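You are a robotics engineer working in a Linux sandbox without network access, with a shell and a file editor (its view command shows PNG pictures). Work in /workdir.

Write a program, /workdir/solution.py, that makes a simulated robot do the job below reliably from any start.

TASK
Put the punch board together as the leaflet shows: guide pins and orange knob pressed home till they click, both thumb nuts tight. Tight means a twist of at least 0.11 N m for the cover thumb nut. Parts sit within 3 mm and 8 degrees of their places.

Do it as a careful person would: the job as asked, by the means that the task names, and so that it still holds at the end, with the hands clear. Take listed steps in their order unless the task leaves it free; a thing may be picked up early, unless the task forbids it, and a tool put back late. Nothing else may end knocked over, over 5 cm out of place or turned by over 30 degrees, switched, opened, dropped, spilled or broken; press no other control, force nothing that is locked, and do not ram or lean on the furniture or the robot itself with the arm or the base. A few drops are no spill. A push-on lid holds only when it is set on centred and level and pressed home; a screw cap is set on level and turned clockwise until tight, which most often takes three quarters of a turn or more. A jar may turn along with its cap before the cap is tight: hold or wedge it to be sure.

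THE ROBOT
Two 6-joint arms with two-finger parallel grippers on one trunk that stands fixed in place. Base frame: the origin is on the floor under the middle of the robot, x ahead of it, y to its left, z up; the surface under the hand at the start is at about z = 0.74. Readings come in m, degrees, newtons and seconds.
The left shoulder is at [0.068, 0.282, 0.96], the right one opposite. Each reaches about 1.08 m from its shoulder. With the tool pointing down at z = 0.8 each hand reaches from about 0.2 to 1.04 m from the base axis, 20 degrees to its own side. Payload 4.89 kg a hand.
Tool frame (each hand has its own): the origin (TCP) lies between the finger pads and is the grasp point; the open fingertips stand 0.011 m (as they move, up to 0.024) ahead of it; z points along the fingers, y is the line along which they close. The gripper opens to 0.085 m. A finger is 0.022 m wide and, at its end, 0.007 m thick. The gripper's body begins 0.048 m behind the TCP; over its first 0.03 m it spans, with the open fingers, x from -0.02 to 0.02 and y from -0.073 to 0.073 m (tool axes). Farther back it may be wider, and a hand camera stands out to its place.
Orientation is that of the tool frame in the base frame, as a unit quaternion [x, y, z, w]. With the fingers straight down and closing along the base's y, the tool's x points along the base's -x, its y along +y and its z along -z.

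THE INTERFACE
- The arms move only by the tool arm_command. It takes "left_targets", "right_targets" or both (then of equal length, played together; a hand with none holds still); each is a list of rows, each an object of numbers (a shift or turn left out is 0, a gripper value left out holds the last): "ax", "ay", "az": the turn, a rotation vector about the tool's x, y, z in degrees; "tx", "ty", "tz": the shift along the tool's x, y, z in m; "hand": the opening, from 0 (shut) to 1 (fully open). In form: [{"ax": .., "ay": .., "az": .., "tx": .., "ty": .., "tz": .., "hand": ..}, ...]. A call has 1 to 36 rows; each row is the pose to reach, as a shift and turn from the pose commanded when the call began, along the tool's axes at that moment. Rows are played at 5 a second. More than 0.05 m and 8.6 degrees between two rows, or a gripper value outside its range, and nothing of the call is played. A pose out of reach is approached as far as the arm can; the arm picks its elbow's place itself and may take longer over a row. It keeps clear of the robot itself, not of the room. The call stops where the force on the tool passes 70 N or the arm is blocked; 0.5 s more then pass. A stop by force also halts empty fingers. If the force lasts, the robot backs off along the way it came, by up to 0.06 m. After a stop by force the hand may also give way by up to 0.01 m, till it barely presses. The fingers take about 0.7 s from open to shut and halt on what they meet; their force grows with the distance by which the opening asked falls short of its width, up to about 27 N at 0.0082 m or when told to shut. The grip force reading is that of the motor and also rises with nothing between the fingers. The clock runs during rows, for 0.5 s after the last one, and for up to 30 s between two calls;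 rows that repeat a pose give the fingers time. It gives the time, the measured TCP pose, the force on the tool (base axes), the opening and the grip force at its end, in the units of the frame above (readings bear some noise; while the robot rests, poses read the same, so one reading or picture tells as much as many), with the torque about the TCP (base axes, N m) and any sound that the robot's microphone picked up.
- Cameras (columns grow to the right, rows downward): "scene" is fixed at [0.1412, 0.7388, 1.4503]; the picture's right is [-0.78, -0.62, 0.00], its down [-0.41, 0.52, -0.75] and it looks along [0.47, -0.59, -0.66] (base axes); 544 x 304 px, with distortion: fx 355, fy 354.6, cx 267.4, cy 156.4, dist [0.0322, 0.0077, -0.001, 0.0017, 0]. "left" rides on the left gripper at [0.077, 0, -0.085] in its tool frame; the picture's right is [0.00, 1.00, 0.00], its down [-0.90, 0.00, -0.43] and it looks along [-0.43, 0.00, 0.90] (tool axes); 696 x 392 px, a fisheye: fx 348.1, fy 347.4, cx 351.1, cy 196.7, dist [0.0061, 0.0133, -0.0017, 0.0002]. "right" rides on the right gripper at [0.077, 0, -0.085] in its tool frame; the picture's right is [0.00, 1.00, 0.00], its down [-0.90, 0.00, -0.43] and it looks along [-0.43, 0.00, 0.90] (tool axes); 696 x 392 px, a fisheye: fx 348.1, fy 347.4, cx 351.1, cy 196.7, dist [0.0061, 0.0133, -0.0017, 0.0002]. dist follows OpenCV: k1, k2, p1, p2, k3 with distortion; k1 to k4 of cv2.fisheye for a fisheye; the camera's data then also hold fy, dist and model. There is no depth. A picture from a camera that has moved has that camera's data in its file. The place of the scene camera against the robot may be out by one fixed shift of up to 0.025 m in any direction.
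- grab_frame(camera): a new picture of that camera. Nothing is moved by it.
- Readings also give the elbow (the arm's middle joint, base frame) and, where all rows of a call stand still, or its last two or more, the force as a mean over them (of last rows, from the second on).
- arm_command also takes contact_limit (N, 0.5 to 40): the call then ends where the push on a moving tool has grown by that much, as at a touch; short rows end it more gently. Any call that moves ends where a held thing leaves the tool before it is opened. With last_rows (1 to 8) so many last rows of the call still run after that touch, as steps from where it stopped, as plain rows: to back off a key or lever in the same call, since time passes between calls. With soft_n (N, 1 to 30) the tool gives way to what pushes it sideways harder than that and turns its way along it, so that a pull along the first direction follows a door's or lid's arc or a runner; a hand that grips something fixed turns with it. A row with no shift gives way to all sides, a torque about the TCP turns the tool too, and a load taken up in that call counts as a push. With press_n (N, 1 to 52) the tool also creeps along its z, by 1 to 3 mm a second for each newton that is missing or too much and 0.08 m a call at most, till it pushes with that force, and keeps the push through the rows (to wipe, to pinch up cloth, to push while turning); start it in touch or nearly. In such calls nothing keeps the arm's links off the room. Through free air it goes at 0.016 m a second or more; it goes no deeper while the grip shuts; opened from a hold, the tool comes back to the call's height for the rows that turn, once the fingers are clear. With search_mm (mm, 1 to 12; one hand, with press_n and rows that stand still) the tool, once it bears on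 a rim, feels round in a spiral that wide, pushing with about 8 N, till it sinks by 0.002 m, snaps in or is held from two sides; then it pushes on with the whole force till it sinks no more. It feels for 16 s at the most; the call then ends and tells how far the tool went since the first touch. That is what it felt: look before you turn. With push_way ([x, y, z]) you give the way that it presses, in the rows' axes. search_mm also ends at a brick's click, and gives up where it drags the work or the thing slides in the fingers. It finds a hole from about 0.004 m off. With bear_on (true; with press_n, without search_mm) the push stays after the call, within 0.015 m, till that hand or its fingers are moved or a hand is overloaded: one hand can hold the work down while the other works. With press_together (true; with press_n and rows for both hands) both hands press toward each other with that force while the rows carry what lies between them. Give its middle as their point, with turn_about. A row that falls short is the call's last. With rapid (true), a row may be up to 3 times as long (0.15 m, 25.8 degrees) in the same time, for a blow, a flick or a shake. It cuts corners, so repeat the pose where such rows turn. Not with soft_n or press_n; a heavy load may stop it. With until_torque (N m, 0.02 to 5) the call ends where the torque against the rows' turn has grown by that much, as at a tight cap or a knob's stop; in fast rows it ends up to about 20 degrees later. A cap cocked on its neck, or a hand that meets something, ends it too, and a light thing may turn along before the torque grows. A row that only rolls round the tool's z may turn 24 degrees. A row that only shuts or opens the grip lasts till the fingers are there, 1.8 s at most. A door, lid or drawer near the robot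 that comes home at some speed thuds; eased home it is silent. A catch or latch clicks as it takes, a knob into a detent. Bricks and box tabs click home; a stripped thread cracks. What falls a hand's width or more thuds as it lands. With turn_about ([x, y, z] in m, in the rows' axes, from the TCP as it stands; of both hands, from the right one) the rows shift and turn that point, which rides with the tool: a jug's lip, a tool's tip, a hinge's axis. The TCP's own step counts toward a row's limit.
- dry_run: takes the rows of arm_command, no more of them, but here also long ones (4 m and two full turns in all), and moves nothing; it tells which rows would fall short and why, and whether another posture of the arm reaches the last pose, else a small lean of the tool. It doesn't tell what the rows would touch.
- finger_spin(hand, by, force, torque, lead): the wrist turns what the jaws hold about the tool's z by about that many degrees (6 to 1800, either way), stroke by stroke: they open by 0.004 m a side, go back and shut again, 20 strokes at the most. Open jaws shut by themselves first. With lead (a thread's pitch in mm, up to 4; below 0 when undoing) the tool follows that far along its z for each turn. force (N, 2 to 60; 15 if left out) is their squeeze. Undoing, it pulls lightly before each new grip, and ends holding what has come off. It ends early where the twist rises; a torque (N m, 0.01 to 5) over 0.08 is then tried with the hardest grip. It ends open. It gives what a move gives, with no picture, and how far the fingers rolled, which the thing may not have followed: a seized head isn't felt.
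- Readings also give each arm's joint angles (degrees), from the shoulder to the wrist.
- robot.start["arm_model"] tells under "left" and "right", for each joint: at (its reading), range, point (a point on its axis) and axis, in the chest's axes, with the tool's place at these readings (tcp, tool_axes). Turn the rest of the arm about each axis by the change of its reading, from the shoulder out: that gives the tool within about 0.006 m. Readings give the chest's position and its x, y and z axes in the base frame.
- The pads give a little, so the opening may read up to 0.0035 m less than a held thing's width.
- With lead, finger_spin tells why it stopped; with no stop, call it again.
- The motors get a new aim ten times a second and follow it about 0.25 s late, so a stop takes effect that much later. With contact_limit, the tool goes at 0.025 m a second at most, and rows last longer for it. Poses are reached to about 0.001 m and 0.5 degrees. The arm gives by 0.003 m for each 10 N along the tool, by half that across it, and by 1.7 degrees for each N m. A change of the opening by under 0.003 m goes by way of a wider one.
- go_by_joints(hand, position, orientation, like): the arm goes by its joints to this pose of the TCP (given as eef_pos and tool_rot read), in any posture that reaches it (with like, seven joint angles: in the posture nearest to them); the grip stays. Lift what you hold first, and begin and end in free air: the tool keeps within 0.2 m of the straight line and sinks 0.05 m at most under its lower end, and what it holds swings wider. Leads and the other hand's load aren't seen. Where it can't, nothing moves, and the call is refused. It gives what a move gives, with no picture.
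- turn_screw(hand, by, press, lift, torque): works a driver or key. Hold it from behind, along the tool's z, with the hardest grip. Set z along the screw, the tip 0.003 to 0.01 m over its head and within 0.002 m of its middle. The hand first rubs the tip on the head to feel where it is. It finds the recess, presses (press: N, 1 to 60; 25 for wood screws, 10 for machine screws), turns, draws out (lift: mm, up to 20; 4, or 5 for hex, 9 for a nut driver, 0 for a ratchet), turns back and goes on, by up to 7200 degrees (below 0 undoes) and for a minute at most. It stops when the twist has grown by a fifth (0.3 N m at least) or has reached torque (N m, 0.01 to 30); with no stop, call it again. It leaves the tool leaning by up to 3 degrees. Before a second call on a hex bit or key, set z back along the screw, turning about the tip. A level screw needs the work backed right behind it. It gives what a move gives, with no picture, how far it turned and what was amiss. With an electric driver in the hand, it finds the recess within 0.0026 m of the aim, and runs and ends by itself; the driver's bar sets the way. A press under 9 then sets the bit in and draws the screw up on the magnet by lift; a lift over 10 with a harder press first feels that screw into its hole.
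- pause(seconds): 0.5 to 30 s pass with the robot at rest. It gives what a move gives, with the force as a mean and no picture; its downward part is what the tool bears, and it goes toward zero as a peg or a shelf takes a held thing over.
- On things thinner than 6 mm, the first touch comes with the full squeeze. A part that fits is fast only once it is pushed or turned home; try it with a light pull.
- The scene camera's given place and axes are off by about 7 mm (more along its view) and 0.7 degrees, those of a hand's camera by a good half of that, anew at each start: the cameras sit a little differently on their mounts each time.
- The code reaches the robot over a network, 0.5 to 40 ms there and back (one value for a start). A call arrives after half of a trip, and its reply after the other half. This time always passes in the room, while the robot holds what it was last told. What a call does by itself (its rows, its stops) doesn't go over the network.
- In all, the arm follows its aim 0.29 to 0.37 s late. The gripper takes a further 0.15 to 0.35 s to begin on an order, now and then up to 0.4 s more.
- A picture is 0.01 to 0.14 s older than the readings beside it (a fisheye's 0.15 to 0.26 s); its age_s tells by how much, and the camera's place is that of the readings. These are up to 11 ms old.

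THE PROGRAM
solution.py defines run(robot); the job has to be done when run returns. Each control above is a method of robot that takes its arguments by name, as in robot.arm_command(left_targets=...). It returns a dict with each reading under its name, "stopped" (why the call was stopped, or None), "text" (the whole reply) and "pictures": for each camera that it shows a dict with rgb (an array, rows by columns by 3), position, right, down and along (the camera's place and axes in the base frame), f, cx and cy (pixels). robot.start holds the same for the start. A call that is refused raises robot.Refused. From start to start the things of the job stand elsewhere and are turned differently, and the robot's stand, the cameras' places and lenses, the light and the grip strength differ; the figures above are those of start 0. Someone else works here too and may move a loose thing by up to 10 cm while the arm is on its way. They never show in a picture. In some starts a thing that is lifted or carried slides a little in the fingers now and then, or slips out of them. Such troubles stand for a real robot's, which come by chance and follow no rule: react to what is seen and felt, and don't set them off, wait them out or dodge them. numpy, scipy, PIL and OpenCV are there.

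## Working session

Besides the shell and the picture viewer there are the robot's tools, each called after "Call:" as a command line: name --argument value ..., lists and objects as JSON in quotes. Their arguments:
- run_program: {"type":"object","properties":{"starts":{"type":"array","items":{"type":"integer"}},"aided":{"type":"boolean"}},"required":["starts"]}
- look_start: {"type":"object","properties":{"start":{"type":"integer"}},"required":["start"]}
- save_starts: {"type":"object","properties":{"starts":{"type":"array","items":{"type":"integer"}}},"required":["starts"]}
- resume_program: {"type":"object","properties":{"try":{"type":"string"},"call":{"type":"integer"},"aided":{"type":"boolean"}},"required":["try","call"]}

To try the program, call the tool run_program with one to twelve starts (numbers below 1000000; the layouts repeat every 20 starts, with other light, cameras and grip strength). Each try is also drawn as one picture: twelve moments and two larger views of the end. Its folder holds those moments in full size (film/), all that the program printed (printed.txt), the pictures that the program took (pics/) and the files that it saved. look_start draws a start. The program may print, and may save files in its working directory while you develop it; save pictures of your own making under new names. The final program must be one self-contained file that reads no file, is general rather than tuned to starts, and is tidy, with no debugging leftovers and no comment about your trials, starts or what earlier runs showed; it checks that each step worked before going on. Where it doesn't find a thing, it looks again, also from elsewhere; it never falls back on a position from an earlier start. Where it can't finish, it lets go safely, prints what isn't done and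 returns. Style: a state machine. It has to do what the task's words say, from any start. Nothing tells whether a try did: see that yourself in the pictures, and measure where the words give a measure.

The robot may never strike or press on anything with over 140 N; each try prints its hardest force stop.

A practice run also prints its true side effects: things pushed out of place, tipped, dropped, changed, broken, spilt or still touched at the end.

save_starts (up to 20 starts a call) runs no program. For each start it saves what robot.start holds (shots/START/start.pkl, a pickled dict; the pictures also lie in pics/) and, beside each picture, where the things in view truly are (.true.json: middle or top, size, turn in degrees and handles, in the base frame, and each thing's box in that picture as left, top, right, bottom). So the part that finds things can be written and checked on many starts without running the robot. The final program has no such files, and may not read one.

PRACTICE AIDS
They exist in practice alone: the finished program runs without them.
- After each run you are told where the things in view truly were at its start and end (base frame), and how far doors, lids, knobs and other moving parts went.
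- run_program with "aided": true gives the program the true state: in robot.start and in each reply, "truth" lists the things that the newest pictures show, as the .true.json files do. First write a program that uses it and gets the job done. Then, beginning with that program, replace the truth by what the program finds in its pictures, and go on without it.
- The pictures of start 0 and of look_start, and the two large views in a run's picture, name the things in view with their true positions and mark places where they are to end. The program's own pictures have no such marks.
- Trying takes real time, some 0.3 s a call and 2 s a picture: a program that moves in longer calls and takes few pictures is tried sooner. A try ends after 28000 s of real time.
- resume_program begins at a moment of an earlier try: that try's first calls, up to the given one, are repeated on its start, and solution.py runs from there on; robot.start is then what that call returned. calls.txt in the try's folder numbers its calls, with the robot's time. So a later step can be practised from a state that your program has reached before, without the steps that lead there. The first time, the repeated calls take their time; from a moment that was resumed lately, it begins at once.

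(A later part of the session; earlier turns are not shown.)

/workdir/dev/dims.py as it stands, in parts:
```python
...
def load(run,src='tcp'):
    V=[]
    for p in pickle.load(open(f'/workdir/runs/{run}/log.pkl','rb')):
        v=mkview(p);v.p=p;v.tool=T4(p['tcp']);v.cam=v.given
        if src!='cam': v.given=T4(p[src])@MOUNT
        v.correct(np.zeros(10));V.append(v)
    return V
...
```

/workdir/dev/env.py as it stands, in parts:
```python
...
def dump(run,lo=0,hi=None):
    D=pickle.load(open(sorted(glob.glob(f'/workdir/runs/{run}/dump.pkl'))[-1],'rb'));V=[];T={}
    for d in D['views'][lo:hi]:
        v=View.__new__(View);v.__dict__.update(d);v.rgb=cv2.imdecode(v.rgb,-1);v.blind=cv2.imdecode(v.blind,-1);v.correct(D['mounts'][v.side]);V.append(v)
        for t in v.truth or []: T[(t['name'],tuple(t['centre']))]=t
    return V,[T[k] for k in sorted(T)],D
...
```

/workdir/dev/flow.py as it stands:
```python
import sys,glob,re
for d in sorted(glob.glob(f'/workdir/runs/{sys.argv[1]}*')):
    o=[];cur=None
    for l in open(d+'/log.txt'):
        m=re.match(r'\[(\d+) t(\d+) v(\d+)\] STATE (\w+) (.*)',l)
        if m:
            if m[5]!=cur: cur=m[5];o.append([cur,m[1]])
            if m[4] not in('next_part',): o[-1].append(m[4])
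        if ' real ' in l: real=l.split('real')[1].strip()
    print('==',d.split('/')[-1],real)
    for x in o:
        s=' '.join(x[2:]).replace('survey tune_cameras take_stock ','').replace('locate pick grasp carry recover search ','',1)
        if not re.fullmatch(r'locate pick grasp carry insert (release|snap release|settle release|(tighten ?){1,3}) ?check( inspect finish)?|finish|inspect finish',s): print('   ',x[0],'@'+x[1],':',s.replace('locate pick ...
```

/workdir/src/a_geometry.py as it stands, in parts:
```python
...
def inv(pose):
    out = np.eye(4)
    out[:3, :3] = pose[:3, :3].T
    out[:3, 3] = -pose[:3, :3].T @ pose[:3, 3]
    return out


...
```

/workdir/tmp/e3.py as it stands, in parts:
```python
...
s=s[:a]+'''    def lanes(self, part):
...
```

Call:
run_program --starts '[110,111,112,113,114,115,116,117,118,119]' --aided true

```text
start 110: the program ran to its end; ended at 1953 s after 796 calls; force stops 0; side effects: none; picture: runs/018_start110/film.png
truly, at the start (base frame, m): punch board base middle [0.704, 0.033, 0.772], turned 170.0 degrees; die block middle [0.846, 0.335, 0.753], turned -153.0 degrees; coil spring middle [0.918, 0.292, 0.747], turned -99.0 degrees; inch fence middle [0.677, 0.346, 0.751], turned -23.0 degrees; coil spring middle [0.741, 0.181, 0.747], turned 159.0 degrees; centimetre fence middle [0.876, 0.468, 0.75], turned 65.0 degrees; notch punch middle [0.967, -0.349, 0.751], turned -133.0 degrees; head cover middle [0.686, -0.43, 0.76], turned -89.0 degrees; brown scoring stylus middle [0.828, -0.333, 0.8], turned -87.0 degrees; guide pin middle [0.675, 0.47, 0.765], turned -90.0 degrees; guide pin middle [0.675, 0.42, 0.765], turned -90.0 degrees; cover thumb nut middle [0.578, -0.311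, 0.747], turned 63.0 degrees; cover thumb nut middle [0.794, -0.259, 0.753], turned -164.0 degrees; orange push knob middle [0.927, -0.202, 0.753], turned 15.0 degrees; second punch parts board middle [0.738, -0.242, 0.754], turned -87.0 degrees; first punch parts board middle [0.745, 0.375, 0.749], turned -90.0 degrees
truly, at the end (base frame, m): punch board base middle [0.703, 0.034, 0.772], turned 169.0 degrees; die block middle [0.694, -0.01, 0.752], turned 169.0 degrees; inch fence middle [0.77, -0.035, 0.755], turned 169.0 degrees; centimetre fence middle [0.616, -0.006, 0.755], turned 169.0 degrees; notch punch middle [0.693, -0.011, 0.773], turned 169.0 degrees; head cover middle [0.694, -0.009, 0.777], turned 169.0 degrees; brown scoring stylus middle [0.577, -0.027, 0.804], turned -48.0 degrees; guide pin middle [0.68, -0.018, 0.769], turned 61.0 degrees; cover thumb nut middle [0.742, -0.03, 0.801], turned 95.0 degrees; cover thumb nut middle [0.643, -0.011, 0.801], turned 26.0 degrees; orange push knob middle [0.695, -0.003, 0.796], turned 18.0 degrees; first punch parts board middle [0.744, 0.376, 0.749], turned -90.0 degrees
The left guide pin slipped out of the hand.
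The right guide pin slipped out of the hand.
solution.py:1974: UserWarning: Gimbal lock detected. Setting third angle to zero since it is not possible to uniquely determine all angles.
  s='[%d t%.0f v%d] '%(_ST['n'],_ST['t'],len(_VIEWS))+' '.join(ps(x) if getattr(x,'shape',0)==(4,4) else '%.2f'%x if isinstance(x,(float,np.floating)) else str(x) for x in a)
The left spring slipped out of the hand.
The right spring slipped out of the hand.
The notch punch slipped out of the hand.
The centimetre fence slipped out of the hand.
The head cover slipped out of the hand.
The left thumb nut slipped out of the hand.
The right thumb nut slipped out of the hand.
The punch board is put together.

start 111: the program ran to its end; ended at 1902 s after 764 calls; force stops 0; side effects: none; picture: runs/018_start111/film.png
truly, at the start (base frame, m): punch board base middle [0.663, 0.037, 0.772], turned -160.0 degrees; die block middle [0.659, 0.37, 0.753], turned 168.0 degrees; coil spring middle [0.814, 0.231, 0.747], turned -12.0 degrees; inch fence middle [0.498, 0.353, 0.745], turned -79.0 degrees; coil spring middle [0.593, 0.466, 0.747], turned 177.0 degrees; centimetre fence middle [0.826, 0.505, 0.745], turned -39.0 degrees; notch punch middle [0.602, -0.376, 0.757], turned -111.0 degrees; head cover middle [0.508, -0.182, 0.758], turned 79.0 degrees; brown scoring stylus middle [0.747, -0.356, 0.8], turned -88.0 degrees; guide pin middle [0.575, 0.42, 0.765], turned -90.0 degrees; guide pin middle [0.575, 0.37, 0.765], turned -90.0 degrees; cover thumb nut middle [0.905, -0.271, 0.747], turned 45.0 degrees; cover thumb nut middle [0.654, -0.433, 0.747], turned 62.0 degrees; orange push knob middle [0.705, -0.238, 0.759], turned -35.0 degrees; second punch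 parts board middle [0.658, -0.265, 0.754], turned -88.0 degrees; first punch parts board middle [0.645, 0.325, 0.749], turned -90.0 degrees
truly, at the end (base frame, m): punch board base middle [0.662, 0.037, 0.772], turned -161.0 degrees; die block middle [0.677, -0.005, 0.752], turned -161.0 degrees; inch fence middle [0.754, 0.011, 0.755], turned -161.0 degrees; centimetre fence middle [0.605, -0.04, 0.755], turned -161.0 degrees; notch punch middle [0.677, -0.007, 0.773], turned -161.0 degrees; head cover middle [0.675, -0.005, 0.777], turned -161.0 degrees; brown scoring stylus middle [0.583, -0.078, 0.804], turned -26.0 degrees; cover thumb nut middle [0.727, 0.002, 0.801], turned -99.0 degrees; cover thumb nut middle [0.633, -0.031, 0.801], turned 81.0 degrees; orange push knob middle [0.675, 0.001, 0.796], turned 39.0 degrees; first punch parts board middle [0.645, 0.326, 0.749], turned -90.0 degrees; second punch parts board middle [0.657, -0.264, 0.754], turned -88.0 degrees
The left guide pin slipped out of the hand.
The right guide pin slipped out of the hand.
The left spring slipped out of the hand.
The right spring slipped out of the hand.
The notch punch slipped out of the hand.
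The centimetre fence slipped out of the hand.
The orange knob slipped out of the hand.
The stylus slipped out of the hand.
The punch board is put together.

start 112: the program ran to its end; ended at 1545 s after 607 calls; force stops 0; side effects: none; picture: runs/018_start112/film.png
truly, at the start (base frame, m): punch board base middle [0.667, -0.071, 0.772], turned -86.0 degrees; die block middle [0.735, 0.139, 0.753], turned -15.0 degrees; coil spring middle [0.666, 0.231, 0.753], turned -103.0 degrees; inch fence middle [0.678, 0.399, 0.749], turned 69.0 degrees; coil spring middle [0.58, 0.135, 0.753], turned 23.0 degrees; centimetre fence middle [0.589, 0.398, 0.749], turned -91.0 degrees; notch punch middle [0.534, -0.185, 0.751], turned -118.0 degrees; head cover middle [0.84, -0.177, 0.757], turned 86.0 degrees; brown scoring stylus middle [0.763, -0.493, 0.8], turned -93.0 degrees; guide pin middle [0.621, 0.333, 0.765], turned -88.0 degrees; guide pin middle [0.622, 0.283, 0.765], turned -88.0 degrees; cover thumb nut middle [0.692, -0.513, 0.753], turned -55.0 degrees; cover thumb nut middle [0.86, -0.297, 0.747], turned 54.0 degrees; orange push knob middle [0.544, -0.495, 0.756], turned -67.0 degrees; first punch parts board middle [0.693, 0.24, 0.749], turned -88.0 degrees; second punch parts board middle [0.683, -0.394, 0.754], turned -93.0 degrees
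truly, at the end (base frame, m): punch board base middle [0.666, -0.07, 0.772], turned -86.0 degrees; die block middle [0.71, -0.067, 0.752], turned -86.0 degrees; inch fence middle [0.716, 0.011, 0.755], turned -86.0 degrees; centimetre fence middle [0.727, -0.145, 0.755], turned -86.0 degrees; notch punch middle [0.713, -0.067, 0.773], turned -86.0 degrees; head cover middle [0.71, -0.066, 0.777], turned -86.0 degrees; brown scoring stylus middle [0.757, -0.176, 0.804], turned -146.0 degrees; guide pin middle [0.722, -0.079, 0.769], turned -70.0 degrees; guide pin middle [0.72, -0.053, 0.769], turned 3.0 degrees; cover thumb nut middle [0.724, -0.116, 0.801], turned -66.0 degrees; cover thumb nut middle [0.717, -0.016, 0.801], turned 14.0 degrees; orange push knob middle [0.705, -0.068, 0.796], turned -52.0 degrees; second punch parts board middle [0.683, -0.394, 0.754], turned -93.0 degrees; first punch parts board middle [0.694, 0.24, 0.749], turned -88.0 degrees
The left guide pin slipped out of the hand.
The right guide pin slipped out of the hand.
The notch punch slipped out of the hand.
The left thumb nut slipped out of the hand.
The stylus slipped out of the hand.
The punch board is put together.

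start 113: the program ran to its end; ended at 1838 s after 741 calls; force stops 0; side effects: none; picture: runs/018_start113/film.png
truly, at the start (base frame, m): punch board base middle [0.835, 0.021, 0.772], turned -90.0 degrees; die block middle [0.643, 0.452, 0.751], turned -126.0 degrees; coil spring middle [0.953, 0.337, 0.747], turned -62.0 degrees; inch fence middle [0.642, 0.308, 0.749], turned 166.0 degrees; coil spring middle [0.874, 0.294, 0.753], turned -74.0 degrees; centimetre fence middle [0.783, 0.281, 0.751], turned 110.0 degrees; notch punch middle [0.682, -0.097, 0.751], turned 13.0 degrees; head cover middle [0.805, -0.239, 0.763], turned -118.0 degrees; brown scoring stylus middle [0.884, -0.385, 0.8], turned -86.0 degrees; guide pin middle [0.72, 0.434, 0.765], turned -86.0 degrees; guide pin middle [0.723, 0.384, 0.765], turned -86.0 degrees; cover thumb nut middle [0.97, -0.11, 0.747], turned -48.0 degrees; cover thumb nut middle [1.01, -0.227, 0.747], turned -33.0 degrees; orange push knob middle [0.675, -0.425, 0.757], turned 15.0 degrees; second punch parts board middle [0.793, -0.297, 0.754], turned -86.0 degrees; first punch parts board middle [0.796, 0.344, 0.749], turned -86.0 degrees
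truly, at the end (base frame, m): punch board base middle [0.819, 0.015, 0.772], turned -90.0 degrees; die block middle [0.862, 0.015, 0.752], turned -90.0 degrees; inch fence middle [0.875, 0.094, 0.755], turned -90.0 degrees; centimetre fence middle [0.874, -0.063, 0.755], turned -91.0 degrees; head cover middle [0.862, 0.014, 0.777], turned -90.0 degrees; brown scoring stylus middle [0.901, -0.096, 0.804], turned 96.0 degrees; cover thumb nut middle [0.873, -0.035, 0.801], turned -45.0 degrees; cover thumb nut middle [0.874, 0.065, 0.801], turned -48.0 degrees; orange push knob middle [0.856, 0.015, 0.796], turned -76.0 degrees
The left guide pin slipped out of the hand.
The right guide pin slipped out of the hand.
The left spring slipped out of the hand.
The right spring slipped out of the hand.
The left thumb nut slipped out of the hand.
The stylus slipped out of the hand.
The punch board is put together.

start 114: the program ran to its end; ended at 1864 s after 773 calls; force stops 0; side effects: none; picture: runs/018_start114/film.png
truly, at the start (base frame, m): punch board base middle [0.718, -0.07, 0.772], turned 103.0 degrees; die block middle [0.855, 0.154, 0.753], turned -101.0 degrees; coil spring middle [0.584, 0.267, 0.747], turned 152.0 degrees; inch fence middle [0.765, 0.159, 0.751], turned 86.0 degrees; coil spring middle [0.574, 0.183, 0.747], turned 136.0 degrees; centimetre fence middle [0.933, 0.325, 0.745], turned 92.0 degrees; notch punch middle [0.887, -0.044, 0.751], turned 34.0 degrees; head cover middle [0.765, -0.419, 0.763], turned -177.0 degrees; brown scoring stylus middle [0.83, -0.48, 0.8], turned -90.0 degrees; guide pin middle [0.675, 0.32, 0.765], turned -90.0 degrees; guide pin middle [0.675, 0.27, 0.765], turned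 -90.0 degrees; cover thumb nut middle [0.628, -0.315, 0.753], turned -17.0 degrees; cover thumb nut middle [0.776, -0.247, 0.748], turned 24.0 degrees; orange push knob middle [0.648, -0.582, 0.753], turned 94.0 degrees; first punch parts board middle [0.745, 0.225, 0.749], turned -90.0 degrees; second punch parts board middle [0.745, -0.385, 0.754], turned -90.0 degrees
truly, at the end (base frame, m): punch board base middle [0.718, -0.069, 0.772], turned 103.0 degrees; die block middle [0.675, -0.079, 0.752], turned 103.0 degrees; inch fence middle [0.682, -0.158, 0.755], turned 103.0 degrees; centimetre fence middle [0.648, -0.005, 0.755], turned 103.0 degrees; head cover middle [0.676, -0.08, 0.777], turned 103.0 degrees; brown scoring stylus middle [0.613, 0.021, 0.804], turned 4.0 degrees; cover thumb nut middle [0.676, -0.13, 0.801], turned 41.0 degrees; cover thumb nut middle [0.654, -0.033, 0.801], turned 31.0 degrees; orange push knob middle [0.681, -0.078, 0.796], turned 100.0 degrees; second punch parts board middle [0.745, -0.385, 0.754], turned -90.0 degrees
The left guide pin slipped out of the hand.
solution.py:1974: UserWarning: Gimbal lock detected. Setting third angle to zero since it is not possible to uniquely determine all angles.
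  s='[%d t%.0f v%d] '%(_ST['n'],_ST['t'],len(_VIEWS))+' '.join(ps(x) if getattr(x,'shape',0)==(4,4) else '%.2f'%x if isinstance(x,(float,np.floating)) else str(x) for x in a)
The right guide pin slipped out of the hand.
The left spring slipped out of the hand.
The right spring slipped out of the hand.
The centimetre fence slipped out of the hand.
The left thumb nut slipped out of the hand.
The orange knob slipped out of the hand.
The stylus slipped out of the hand.
The punch board is put together.

start 115: the program ran to its end; ended at 1817 s after 752 calls; force stops 0; side effects: none; picture: runs/018_start115/film.png
truly, at the start (base frame, m): punch board base middle [0.781, 0.13, 0.772], turned -170.0 degrees; die block middle [0.869, 0.431, 0.754], turned -73.0 degrees; coil spring middle [0.978, 0.515, 0.747], turned 78.0 degrees; inch fence middle [0.845, 0.616, 0.745], turned -44.0 degrees; coil spring middle [0.608, 0.039, 0.747], turned -16.0 degrees; centimetre fence middle [0.569, 0.423, 0.745], turned 114.0 degrees; notch punch middle [0.74, -0.344, 0.751], turned 14.0 degrees; head cover middle [0.848, -0.183, 0.761], turned -35.0 degrees; brown scoring stylus middle [0.83, -0.28, 0.8], turned -90.0 degrees; guide pin middle [0.681, 0.51, 0.765], turned -90.0 degrees; guide pin middle [0.681, 0.46, 0.765], turned -90.0 degrees; cover thumb nut middle [0.627, -0.038, 0.747], turned -103.0 degrees; cover thumb nut middle [0.628, -0.173, 0.753], turned 50.0 degrees; orange push knob middle [0.918, -0.06, 0.753], turned -75.0 degrees; second punch parts board middle [0.745, -0.185, 0.754], turned -90.0 degrees; first punch parts board middle [0.75, 0.415, 0.749], turned -90.0 degrees
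truly, at the end (base frame, m): punch board base middle [0.781, 0.13, 0.772], turned -171.0 degrees; die block middle [0.788, 0.086, 0.752], turned -171.0 degrees; inch fence middle [0.867, 0.089, 0.755], turned -171.0 degrees; centimetre fence middle [0.712, 0.063, 0.755], turned -170.0 degrees; head cover middle [0.788, 0.086, 0.777], turned -170.0 degrees; brown scoring stylus middle [0.684, 0.029, 0.804], turned -164.0 degrees; cover thumb nut middle [0.839, 0.084, 0.801], turned -27.0 degrees; cover thumb nut middle [0.74, 0.067, 0.801], turned 78.0 degrees; orange push knob middle [0.786, 0.093, 0.796], turned -88.0 degrees; first punch parts board middle [0.75, 0.415, 0.749], turned -90.0 degrees
The right guide pin slipped out of the hand.
solution.py:1974: UserWarning: Gimbal lock detected. Setting third angle to zero since it is not possible to uniquely determine all angles.
  s='[%d t%.0f v%d] '%(_ST['n'],_ST['t'],len(_VIEWS))+' '.join(ps(x) if getattr(x,'shape',0)==(4,4) else '%.2f'%x if isinstance(x,(float,np.floating)) else str(x) for x in a)
The right guide pin slipped out of the hand.
The left spring slipped out of the hand.
The left spring slipped out of the hand.
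The centimetre fence slipped out of the hand.
The stylus slipped out of the hand.
The punch board is put together.

start 116: the program ran to its end; ended at 2072 s after 828 calls; force stops 0; side effects: none; picture: runs/018_start116/film.png
truly, at the start (base frame, m): punch board base middle [0.664, -0.044, 0.772], turned -98.0 degrees; die block middle [0.805, 0.19, 0.753], turned 2.0 degrees; coil spring middle [0.667, 0.207, 0.753], turned -177.0 degrees; inch fence middle [0.573, 0.242, 0.751], turned -77.0 degrees; coil spring middle [0.818, 0.258, 0.753], turned 75.0 degrees; centimetre fence middle [0.819, 0.402, 0.749], turned 54.0 degrees; notch punch middle [0.528, -0.302, 0.751], turned -1.0 degrees; head cover middle [0.558, -0.443, 0.758], turned 107.0 degrees; brown scoring stylus middle [0.78, -0.43, 0.8], turned -90.0 degrees; guide pin middle [0.645, 0.374, 0.765], turned -99.0 degrees; guide pin middle [0.637, 0.325, 0.765], turned -99.0 degrees; cover thumb nut middle [0.929, -0.385, 0.747], turned -6.0 degrees; cover thumb nut middle [0.64, -0.332, 0.753], turned 81.0 degrees; orange push knob middle [0.829, -0.134, 0.753], turned 12.0 degrees; first punch parts board middle [0.699, 0.27, 0.749], turned -99.0 degrees; second punch parts board middle [0.695, -0.335, 0.754], turned -90.0 degrees
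truly, at the end (base frame, m): punch board base middle [0.664, -0.044, 0.772], turned -98.0 degrees; die block middle [0.707, -0.05, 0.752], turned -98.0 degrees; inch fence middle [0.729, 0.025, 0.755], turned -98.0 degrees; centimetre fence middle [0.707, -0.13, 0.755], turned -99.0 degrees; head cover middle [0.707, -0.051, 0.777], turned -98.0 degrees; brown scoring stylus middle [0.73, -0.167, 0.804], turned -27.0 degrees; cover thumb nut middle [0.725, -0.002, 0.801], turned -72.0 degrees; cover thumb nut middle [0.711, -0.101, 0.801], turned 2.0 degrees; orange push knob middle [0.701, -0.05, 0.796], turned 90.0 degrees; second punch parts board middle [0.695, -0.335, 0.754], turned -90.0 degrees; first punch parts board middle [0.699, 0.27, 0.749], turned -99.0 degrees
The right guide pin slipped out of the hand.
The left spring slipped out of the hand.
The notch punch slipped out of the hand.
The inch fence slipped out of the hand.
The centimetre fence slipped out of the hand.
The left thumb nut slipped out of the hand.
The right thumb nut slipped out of the hand.
The right thumb nut slipped out of the hand.
The orange knob slipped out of the hand.
The stylus slipped out of the hand.
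The punch board is put together.

start 117: the program ran to its end; ended at 2069 s after 894 calls; force stops 0; side effects: none; picture: runs/018_start117/film.png
truly, at the start (base frame, m): punch board base middle [0.883, -0.024, 0.772], turned 40.0 degrees; die block middle [0.704, 0.369, 0.751], turned 99.0 degrees; coil spring middle [0.679, 0.008, 0.747], turned -88.0 degrees; inch fence middle [1.041, 0.375, 0.745], turned -154.0 degrees; coil spring middle [0.743, 0.282, 0.753], turned 119.0 degrees; centimetre fence middle [0.816, 0.486, 0.745], turned 55.0 degrees; notch punch middle [0.651, -0.442, 0.751], turned 69.0 degrees; head cover middle [0.973, -0.252, 0.761], turned 145.0 degrees; brown scoring stylus middle [0.933, -0.431, 0.8], turned -92.0 degrees; guide pin middle [0.775, 0.37, 0.765], turned -90.0 degrees; guide pin middle [0.775, 0.32, 0.765], turned -90.0 degrees; cover thumb nut middle [0.952, -0.398, 0.753], turned 141.0 degrees; cover thumb nut middle [0.889, -0.463, 0.753], turned 27.0 degrees; orange push knob middle [0.68, -0.33, 0.753], turned -44.0 degrees; first punch parts board middle [0.845, 0.275, 0.749], turned -90.0 degrees; second punch parts board middle [0.85, -0.334, 0.754], turned -92.0 degrees
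truly, at the end (base frame, m): punch board base middle [0.881, -0.024, 0.772], turned 40.0 degrees; die block middle [0.852, 0.01, 0.752], turned 40.0 degrees; inch fence middle [0.786, -0.033, 0.755], turned 40.0 degrees; centimetre fence middle [0.906, 0.069, 0.755], turned 40.0 degrees; head cover middle [0.853, 0.011, 0.777], turned 40.0 degrees; brown scoring stylus middle [0.913, 0.112, 0.804], turned 83.0 degrees; cover thumb nut middle [0.884, 0.051, 0.801], turned 137.0 degrees; cover thumb nut middle [0.807, -0.014, 0.801], turned 34.0 degrees; orange push knob middle [0.857, 0.006, 0.796], turned 36.0 degrees; second punch parts board middle [0.784, -0.367, 0.754], turned -94.0 degrees
The die block slipped out of the hand.
The right guide pin slipped out of the hand.
solution.py:1974: UserWarning: Gimbal lock detected. Setting third angle to zero since it is not possible to uniquely determine all angles.
  s='[%d t%.0f v%d] '%(_ST['n'],_ST['t'],len(_VIEWS))+' '.join(ps(x) if getattr(x,'shape',0)==(4,4) else '%.2f'%x if isinstance(x,(float,np.floating)) else str(x) for x in a)
The left spring slipped out of the hand.
The right spring slipped out of the hand.
The centimetre fence slipped out of the hand.
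The left thumb nut slipped out of the hand.
The orange knob slipped out of the hand.
The stylus slipped out of the hand.
The punch board is put together.

start 118: the program ran to its end; ended at 1579 s after 625 calls; force stops 0; side effects: none; picture: runs/018_start118/film.png
truly, at the start (base frame, m): punch board base middle [0.822, 0.091, 0.772], turned -90.0 degrees; die block middle [0.667, 0.284, 0.752], turned 11.0 degrees; coil spring middle [0.677, 0.177, 0.747], turned -127.0 degrees; inch fence middle [0.739, 0.572, 0.745], turned 13.0 degrees; coil spring middle [0.614, 0.01, 0.747], turned -162.0 degrees; centimetre fence middle [0.637, 0.42, 0.745], turned -110.0 degrees; notch punch middle [0.759, -0.278, 0.757], turned 0.0 degrees; head cover middle [0.857, -0.123, 0.763], turned 158.0 degrees; brown scoring stylus middle [0.88, -0.33, 0.8], turned -90.0 degrees; guide pin middle [0.725, 0.47, 0.765], turned -90.0 degrees; guide pin middle [0.725, 0.42, 0.765], turned -90.0 degrees; cover thumb nut middle [0.798, -0.229, 0.753], turned -102.0 degrees; cover thumb nut middle [0.705, -0.39, 0.747], turned 17.0 degrees; orange push knob middle [0.633, 0.07, 0.753], turned -109.0 degrees; first punch parts board middle [0.795, 0.375, 0.749], turned -90.0 degrees; second punch parts board middle [0.795, -0.235, 0.754], turned -90.0 degrees
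truly, at the end (base frame, m): punch board base middle [0.822, 0.093, 0.772], turned -90.0 degrees; die block middle [0.866, 0.093, 0.752], turned -90.0 degrees; inch fence middle [0.876, 0.171, 0.755], turned -90.0 degrees; centimetre fence middle [0.877, 0.014, 0.755], turned -90.0 degrees; head cover middle [0.866, 0.093, 0.777], turned -90.0 degrees; brown scoring stylus middle [0.906, -0.018, 0.804], turned -64.0 degrees; cover thumb nut middle [0.877, 0.043, 0.801], turned -119.0 degrees; cover thumb nut middle [0.876, 0.143, 0.801], turned 26.0 degrees; orange push knob middle [0.86, 0.092, 0.796], turned -138.0 degrees; first punch parts board middle [0.795, 0.375, 0.749], turned -90.0 degrees
The die block slipped out of the hand.
The right guide pin slipped out of the hand.
The left spring slipped out of the hand.
The centimetre fence slipped out of the hand.
The left thumb nut slipped out of the hand.
The punch board is put together.

start 119: the program ran to its end; ended at 1582 s after 636 calls; force stops 0; side effects: none; picture: runs/018_start119/film.png
truly, at the start (base frame, m): punch board base middle [0.763, -0.027, 0.772], turned -109.0 degrees; die block middle [0.91, 0.386, 0.747], turned -92.0 degrees; coil spring middle [0.62, 0.47, 0.747], turned 91.0 degrees; inch fence middle [0.659, 0.266, 0.751], turned -164.0 degrees; coil spring middle [0.837, 0.414, 0.747], turned -113.0 degrees; centimetre fence middle [0.874, 0.289, 0.75], turned 175.0 degrees; notch punch middle [0.693, -0.328, 0.757], turned 104.0 degrees; head cover middle [0.803, -0.344, 0.763], turned -127.0 degrees; brown scoring stylus middle [0.83, -0.43, 0.8], turned -90.0 degrees; guide pin middle [0.675, 0.37, 0.765], turned -90.0 degrees; guide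 pin middle [0.675, 0.32, 0.765], turned -90.0 degrees; cover thumb nut middle [0.576, -0.248, 0.747], turned 25.0 degrees; cover thumb nut middle [0.595, -0.51, 0.747], turned -110.0 degrees; orange push knob middle [0.974, -0.401, 0.753], turned -21.0 degrees; second punch parts board middle [0.745, -0.335, 0.754], turned -90.0 degrees; first punch parts board middle [0.745, 0.275, 0.749], turned -90.0 degrees
truly, at the end (base frame, m): punch board base middle [0.764, -0.026, 0.772], turned -109.0 degrees; die block middle [0.806, -0.041, 0.752], turned -109.0 degrees; inch fence middle [0.842, 0.03, 0.755], turned -109.0 degrees; centimetre fence middle [0.789, -0.118, 0.755], turned -109.0 degrees; notch punch middle [0.808, -0.041, 0.773], turned -109.0 degrees; head cover middle [0.805, -0.04, 0.777], turned -109.0 degrees; brown scoring stylus middle [0.805, -0.159, 0.804], turned -72.0 degrees; guide pin middle [0.811, -0.056, 0.769], turned -77.0 degrees; guide pin middle [0.82, -0.032, 0.769], turned 32.0 degrees; cover thumb nut middle [0.799, -0.091, 0.801], turned 17.0 degrees; cover thumb nut middle [0.832, 0.003, 0.801], turned -130.0 degrees; orange push knob middle [0.8, -0.039, 0.796], turned 26.0 degrees; second punch parts board middle [0.745, -0.335, 0.754], turned -90.0 degrees; first punch parts board middle [0.745, 0.275, 0.749], turned -90.0 degrees
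The left guide pin slipped out of the hand.
The right guide pin slipped out of the hand.
The right spring slipped out of the hand.
The inch fence slipped out of the hand.
The centimetre fence slipped out of the hand.
The head cover slipped out of the hand.
The orange knob slipped out of the hand.
The punch board is put together.
```

```bash
cd /workdir && cp -r src src_v5 && python3 dev/flow.py 018 && grep -l Traceback runs/018*/log.txt; cat > dev/hidden.py <<'E'
import sys,glob,pickle,numpy as np
for r in sorted(glob.glob(f'/workdir/runs/{sys.argv[1]}*/dump.pkl')):
    D=pickle.load(open(r,'rb'));S=D['snaps'];c=[s for s in S if s['part']==8 and s['state']=='insert'][0];B=c['things'][0]['pose'];o={}
    for v in D['views'][:c['v']]:
        for t in v['truth'] or []:
            p=np.linalg.inv(B)@np.r_[np.array(t['centre'])*1000,1]
            if abs(p[0])<20 and abs(p[1]-52)<14 and any(k in t['name'] for k in('spring','guide','notch')): o[t['name'][:5],int(np.round(p[0]/13))]='(%.0f %.0f %.0f T%d)'%(*p[:3],t['tilt'])
    print(r.split('/')[-2],*['%s%s'%(k[0],o[k]) for k in sorted(o)])
E
python3 dev/hidden.py 018
```

```text
== 018_start110 2764.47 cpu 320.33
    left guide pin @95 : LPG carry recover check search LPG CI snap RC
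    right guide pin @157 : LPG lay_down LPG CI snap RC
    right spring @304 : locate pick locate search LPG CI RC
    right thumb nut @649 : LPG carry recover check search LPG lay_down LPG CI tighten tighten tighten check
== 018_start111 2816.91 cpu 295.13
    notch punch @323 : LPG carry recover check search LPG CI RC
    centimetre fence @414 : locate pick locate search LPG CI RC
    stylus @635 : LPG carry recover check search locate search SURVEY LPG CI RC inspect finish
== 018_start112 2316.57 cpu 227.97
    left guide pin @94 : LPG CI snap RC push check
== 018_start113 2651.18 cpu 232.43
    right guide pin @155 : locate pick shove search locate pick shove search LPG lay_down LPG CI snap RC
    left spring @279 : LPG carry recover check search LPG CI RC
    left thumb nut @511 : LPG lay_down LPG CI tighten tighten tighten check
    right thumb nut @584 : LPG lay_down LPG CI tighten tighten tighten check
    stylus @662 : LPG lay_down LPG CI RC inspect finish
== 018_start114 2734.53 cpu 281.41
    left guide pin @95 : LPG lay_down LPG CI snap RC
    right guide pin @174 : LPG lay_down LPG CI snap RC
    stylus @654 : SURVEY LPG lay_down LPG CI RC inspect finish
== 018_start115 2621.75 cpu 244.12
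    die block @0 : locate pick locate search LPG CI RC
    right guide pin @151 : LPG lay_down recover search LPG lay_down LPG CI snap RC push check pick grasp lay_down LPG CI snap RC
    left spring @337 : LPG carry recover search LPG CI RC
    orange knob @645 : LPG CI snap RC push check
== 018_start116 2981.50 cpu 331.92
    right thumb nut @536 : LPG carry recover search LPG CI tighten tighten tighten check
    stylus @681 : locate pick shove search locate pick shove search locate pick shove search LPG lay_down LPG CI RC inspect finish
== 018_start117 2934.17 cpu 293.10
    right guide pin @158 : LPG lay_down LPG CI snap RC
    head cover @456 : LPG lay_down LPG CI settle RC
    left thumb nut @509 : locate search LPG CI tighten tighten tighten check
    right thumb nut @582 : locate search locate pick locate pick LPG lay_down LPG CI tighten tighten tighten check
    orange knob @664 : locate search LPG CI snap RC push check
    stylus @757 : locate search SURVEY LPG lay_down LPG CI RC inspect finish
== 018_start118 2406.08 cpu 209.63
    die block @0 : LPG carry recover check search LPG CI RC
    left thumb nut @438 : LPG lay_down LPG CI tighten tighten tighten check
    right thumb nut @516 : LPG lay_down LPG CI tighten tighten tighten check
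== 018_start119 2372.88 cpu 209.38
018_start110 coil (-12 55 27 T2) coil (13 56 27 T2) guide(-12 55 29 T1) guide(13 56 29 T1) notch(-0 46 33 T3)
018_start111 coil (-13 54 27 T2) coil (13 55 27 T2) guide(-14 56 29 T1) guide(13 55 29 T1) notch(-1 47 33 T3)
018_start112 coil (-13 55 27 T1) coil (13 56 27 T1) guide(-13 55 29 T1) guide(13 55 29 T1) notch(1 47 33 T2)
018_start113 coil (-14 55 27 T2) coil (13 55 27 T2) guide(-13 55 29 T1) guide(13 55 29 T0) notch(-1 46 33 T3)
018_start114 coil (-13 55 27 T2) coil (13 55 27 T1) guide(-12 55 29 T1) guide(14 55 29 T1) notch(0 47 33 T3)
018_start115 coil (-12 55 27 T2) coil (14 55 27 T1) guide(-12 55 29 T1) guide(14 55 29 T0) notch(0 47 33 T2)
018_start116 coil (-12 56 27 T2) coil (13 56 27 T2) guide(-13 55 29 T1) guide(13 56 29 T1) notch(0 47 33 T4)
018_start117 coil (-14 55 27 T1) coil (13 56 27 T1) guide(-13 56 29 T1) guide(13 55 29 T1) notch(1 47 33 T2)
018_start118 coil (-13 55 27 T1) coil (13 55 27 T1) guide(-13 55 29 T1) guide(13 55 29 T1) notch(1 47 33 T2)
018_start119 coil (-13 55 27 T1) coil (13 56 27 T1) guide(-13 55 29 T1) guide(13 56 29 T1) notch(-0 47 33 T2)
```

```bash
cd /workdir && awk -F'[[ ]' '$2>=582 && $2<=625' runs/018_start117/log.txt | grep -v "  rec\|route" | cut -c1-190 | head -40; python3 - <<'E'
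import pickle
D=pickle.load(open('runs/018_start117/dump.pkl','rb'));last={}
for v in D['views']:
    for t in v['truth'] or []:
        if 'second' in t['name'] or 'stylus' in t['name'] or 'knob' in t['name']:
            if last.get(t['name'])!=[round(x*300) for x in t['centre']]: print(v['n'],v['t'],v['state'],t['name'],t['centre'],t['tilt']);last[t['name']]=[round(x*300) for x in t['centre']]
E
```

```text
[582 t1304 v191] base (880.6 -23.6 739.9 | 40.2 0.0 0.0) 0.86
[582 t1304 v191]    seat left thumb nut (-49.6 54.9 53.5 | 0.0 -1.2 -0.8) 0.59 [ 0.27 -0.2   1.45] True TRUE [807. -14. 801.] tilt 0 z [0.794, 0.808]
[582 t1304 v191] STATE next_part left thumb nut
[582 t1304 v191] STATE locate right thumb nut
[586 t1315 v193]    flat (950.5 -397.4 746.0 | -68.2 0.0 -0.0) 0.05 True
[586 t1315 v193] STATE search right thumb nut
[598 t1330 v199] found right thumb nut (879.4 -440.4 746.1 | -124.0 -0.4 -0.1) 0.68
[598 t1330 v199] STATE locate right thumb nut
[602 t1340 v201]    flat (879.4 -440.6 746.0 | -53.0 0.0 0.0) 0.58 True
[602 t1340 v201] located (879.4 -440.6 746.0 | -53.0 0.0 0.0) [ 879.38 -440.56  753.02] True TRUE [ 879. -440.  753.] tilt 0 z [0.746, 0.76]
[602 t1340 v201] STATE pick right thumb nut
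[602 t1340 v201] plan False 0.98 right hold (0.0 -0.0 25.7 | -0.0 0.0 180.0) pick (879.4 -440.6 771.7 | -176.5 0.0 180.0) put (717.4 40.8 765.7 | -150.0 0.0 180.0) 36 0
[605 t1347 v202] hover (880.5 -439.6 746.1 | -53.0 -0.4 0.3) 0.58 1.46
[608 t1352 v202] STATE locate right thumb nut
[612 t1359 v204]    flat (879.5 -440.6 746.0 | -42.3 -0.0 -0.0) 0.64 True
[612 t1359 v204] located (879.5 -440.6 746.0 | -42.3 -0.0 -0.0) [ 879.51 -440.56  753.02] True TRUE [ 879. -441.  753.] tilt 0 z [0.746, 0.76]
[612 t1359 v204] STATE pick right thumb nut
[612 t1359 v204] plan False 1.00 right hold (1.1 -0.0 26.4 | -0.0 4.0 180.0) pick (878.5 -440.2 772.4 | 160.4 4.0 -180.0) put (716.4 40.3 766.4 | -150.0 4.0 180.0) 36 0
[614 t1369 v204]    aim lost [ -4.84  -2.32 -33.89   4.65  -0.76   0.11]
[615 t1369 v205] hover (879.6 -440.4 746.0 | -42.3 -0.7 0.3) 0.61 0.22
[618 t1373 v205] STATE locate right thumb nut
[622 t1379 v207]    flat (879.6 -440.5 746.0 | -96.1 0.0 0.0) 0.62 True
[622 t1379 v207] located (879.6 -440.5 746.0 | -96.1 0.0 0.0) [ 879.62 -440.49  753.02] True TRUE [ 880. -440.  753.] tilt 0 z [0.746, 0.76]
[622 t1379 v207] STATE pick right thumb nut
[622 t1379 v207] plan False 1.00 right hold (-0.0 0.0 25.7 | -0.0 0.0 180.0) pick (879.6 -440.5 771.7 | -160.4 0.0 180.0) put (717.4 40.8 765.7 | -150.0 0.0 180.0) 36 0
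[625 t1385 v208] hover (879.9 -440.1 746.0 | -96.1 0.3 0.5) 0.62 0.48
0 5.9 survey brown scoring stylus [0.933, -0.431, 0.8] 0
0 5.9 survey orange push knob [0.68, -0.33, 0.753] 0
9 31.4 survey second punch parts board [0.85, -0.334, 0.754] 0
157 950.7 lay_down brown scoring stylus [0.853, -0.472, 0.8] 0
157 950.7 lay_down orange push knob [0.64, -0.337, 0.753] 0
157 950.7 lay_down second punch parts board [0.774, -0.373, 0.754] 0
167 1033.2 locate brown scoring stylus [0.852, -0.468, 0.8] 6
168 1036.0 search brown scoring stylus [0.855, -0.469, 0.8] 5
169 1038.5 search brown scoring stylus [0.853, -0.473, 0.8] 0
177 1088.0 search brown scoring stylus [0.864, -0.47, 0.8] 7
177 1088.0 search second punch parts board [0.778, -0.376, 0.754] 0
201 1347.2 pick brown scoring stylus [0.857, -0.476, 0.8] 6
204 1368.8 pick second punch parts board [0.779, -0.376, 0.754] 0
226 1681.2 search brown scoring stylus [0.862, -0.468, 0.8] 0
226 1681.2 search orange push knob [0.899, -0.15, 0.758] 24
226 1681.2 search second punch parts board [0.784, -0.367, 0.754] 0
237 1734.5 carry orange push knob [0.855, 0.006, 0.819] 2
238 1754.7 snap orange push knob [0.856, 0.006, 0.798] 1
272 1924.3 search brown scoring stylus [0.936, -0.043, 0.756] 90
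281 1981.2 lay_down brown scoring stylus [0.684, 0.064, 0.761] 90
282 2000.4 locate brown scoring stylus [0.686, 0.065, 0.746] 90
285 2021.6 carry brown scoring stylus [0.913, 0.113, 0.837] 0
286 2041.8 check brown scoring stylus [0.913, 0.112, 0.804] 0
```

```bash
cd /workdir && for r in 111 114 116; do echo == $r; awk '/STATE/{p=($0~/stylus/)} p' runs/018_start$r/log.txt | awk '/INJECT/{q=1} q' | grep -E "INJECT|found|located|shove|STATE (search|survey|locate)|seat|flat" | cut -c1-180 | head -22; done
```

```text
== 111
[648 t1658 v209] INJECT 21 25
[655 t1668 v211]    seat stylus (107.8 85.4 9.9 | 0.0 1.9 1.2) 0.33 [ 2.69 -0.18  2.29] False TRUE [593. -93. 774.] tilt 55 z [0.738, 0.81]
[659 t1676 v213]    seat stylus (108.9 84.5 11.7 | 0.0 1.0 4.7) 0.27 [3.55 1.53 4.84] False TRUE [593. -93. 774.] tilt 55 z [0.738, 0.81]
[659 t1676 v213] STATE search stylus
[671 t1692 v219] found stylus (430.3 51.2 740.9 | -0.5 -20.3 90.5) 0.55
[671 t1692 v219] STATE locate stylus
[675 t1705 v221]    flat (428.3 53.0 746.0 | 0.0 -0.0 90.0) 0.26 True
[675 t1705 v221] STATE search stylus
[687 t1720 v227] found stylus None 0.48
[687 t1720 v227] STATE survey stylus
[725 t1778 v245] found stylus (610.5 -132.4 744.9 | -148.1 -11.8 54.2) 0.65
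[725 t1778 v245] STATE locate stylus
[729 t1814 v247]    flat (614.3 -140.0 746.0 | -153.5 -0.0 90.0) 0.31 False
[733 t1822 v249]    flat (613.1 -139.5 746.0 | -160.0 0.0 90.0) 0.32 False
[733 t1822 v249] located (610.2 -132.0 744.8 | -152.2 -6.1 54.8) [593.03 -92.51 774.88] False TRUE [593. -93. 774.] tilt 55 z [0.738, 0.81]
[753 t1872 v253]    seat stylus (112.7 82.8 10.1 | 0.0 -0.1 -0.1) 0.78 [0.64 0.08 0.15] False TRUE [583. -78. 804.] tilt 0 z [0.75, 0.857]
== 114
[667 t1650 v206] INJECT 35 43
[670 t1656 v206] STATE search stylus
[683 t1674 v212] found stylus None 0.48
[683 t1674 v212] STATE survey stylus
[720 t1732 v230] found stylus (923.4 -117.4 746.4 | 152.4 30.7 90.7) 0.84
[720 t1732 v230] STATE locate stylus
[724 t1750 v232]    flat (923.2 -117.2 746.0 | 152.3 -0.0 90.0) 0.75 True
[724 t1750 v232] located (923.2 -117.2 746.0 | 152.3 -0.0 90.0) [947.55 -70.66 746.  ] True TRUE [948. -71. 746.] tilt 90 z [0.738, 0.754]
[738 t1782 v234] STATE locate stylus
[743 t1795 v236]    flat (732.1 133.4 752.0 | -120.3 -0.0 90.0) 0.79 True
[743 t1795 v236] located (732.1 133.4 752.0 | -120.3 -0.0 90.0) [686.83 159.96 752.01] True TRUE [686. 160. 752.] tilt 90 z [0.744, 0.76]
[762 t1836 v240]    seat stylus (111.5 82.8 9.9 | 0.0 0.0 0.2) 0.69 [ 0.65 -0.08  0.18] False TRUE [613.  21. 804.] tilt 0 z [0.75, 0.857]
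== 116
[693 t1747 v224] INJECT 9 21
[696 t1752 v224] STATE search stylus
[708 t1765 v230] found stylus (922.1 -286.4 745.9 | -174.0 -0.3 90.2) 0.77
[708 t1765 v230] STATE locate stylus
[712 t1774 v232]    flat (922.1 -286.5 746.0 | -173.8 0.0 90.0) 0.61 True
[712 t1774 v232] located (922.1 -286.5 746.0 | -173.8 0.0 90.0) [ 916.4  -234.31  746.  ] True TRUE [ 916. -234.  746.] tilt 90 z [0.74, 0.752]
[712 t1774 v232] STATE shove stylus
[712 t1774 v232] shove right (916.4 -301.2 765.7 | 180.0 0.0 180.0) (916.4 -255.2 765.7 | 180.0 0.0 180.0)
[716 t1800 v232] shoved (916.9 -254.4 765.7 | -179.9 -0.0 -179.8) [ 0.2 -0.6 -1. ]
[718 t1803 v232] STATE search stylus
[730 t1818 v238] found stylus (917.8 -242.1 745.5 | -172.3 0.8 90.1) 0.68
[730 t1818 v238] STATE locate stylus
[734 t1831 v240]    flat (917.6 -241.5 746.0 | -172.2 -0.0 90.0) 0.81 True
[734 t1831 v240] located (917.6 -241.5 746.0 | -172.2 -0.0 90.0) [ 910.52 -189.44  746.  ] True TRUE [ 910. -190.  746.] tilt 90 z [0.739, 0.753]
[734 t1831 v240] STATE shove stylus
[734 t1831 v240] shove right (893.3 -125.4 765.7 | -165.0 0.0 -180.0) (905.3 -169.8 765.7 | -165.0 0.0 -180.0)
[738 t1858 v240] shoved (906.2 -169.3 765.4 | -165.1 0.0 180.0) [ 0.4 -0.6  0. ]
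[740 t1862 v240] STATE search stylus
[752 t1875 v246] found stylus (912.4 -278.0 745.0 | 176.0 5.1 89.7) 0.75
[752 t1875 v246] STATE locate stylus
[756 t1884 v248]    flat (912.4 -278.3 746.0 | 176.0 0.0 90.0) 0.74 True
[756 t1884 v248] located (912.4 -278.3 746.0 | 176.0 0.0 90.0) [ 916.09 -225.94  746.  ] True TRUE [ 916. -225.  746.] tilt 90 z [0.739, 0.753]
```

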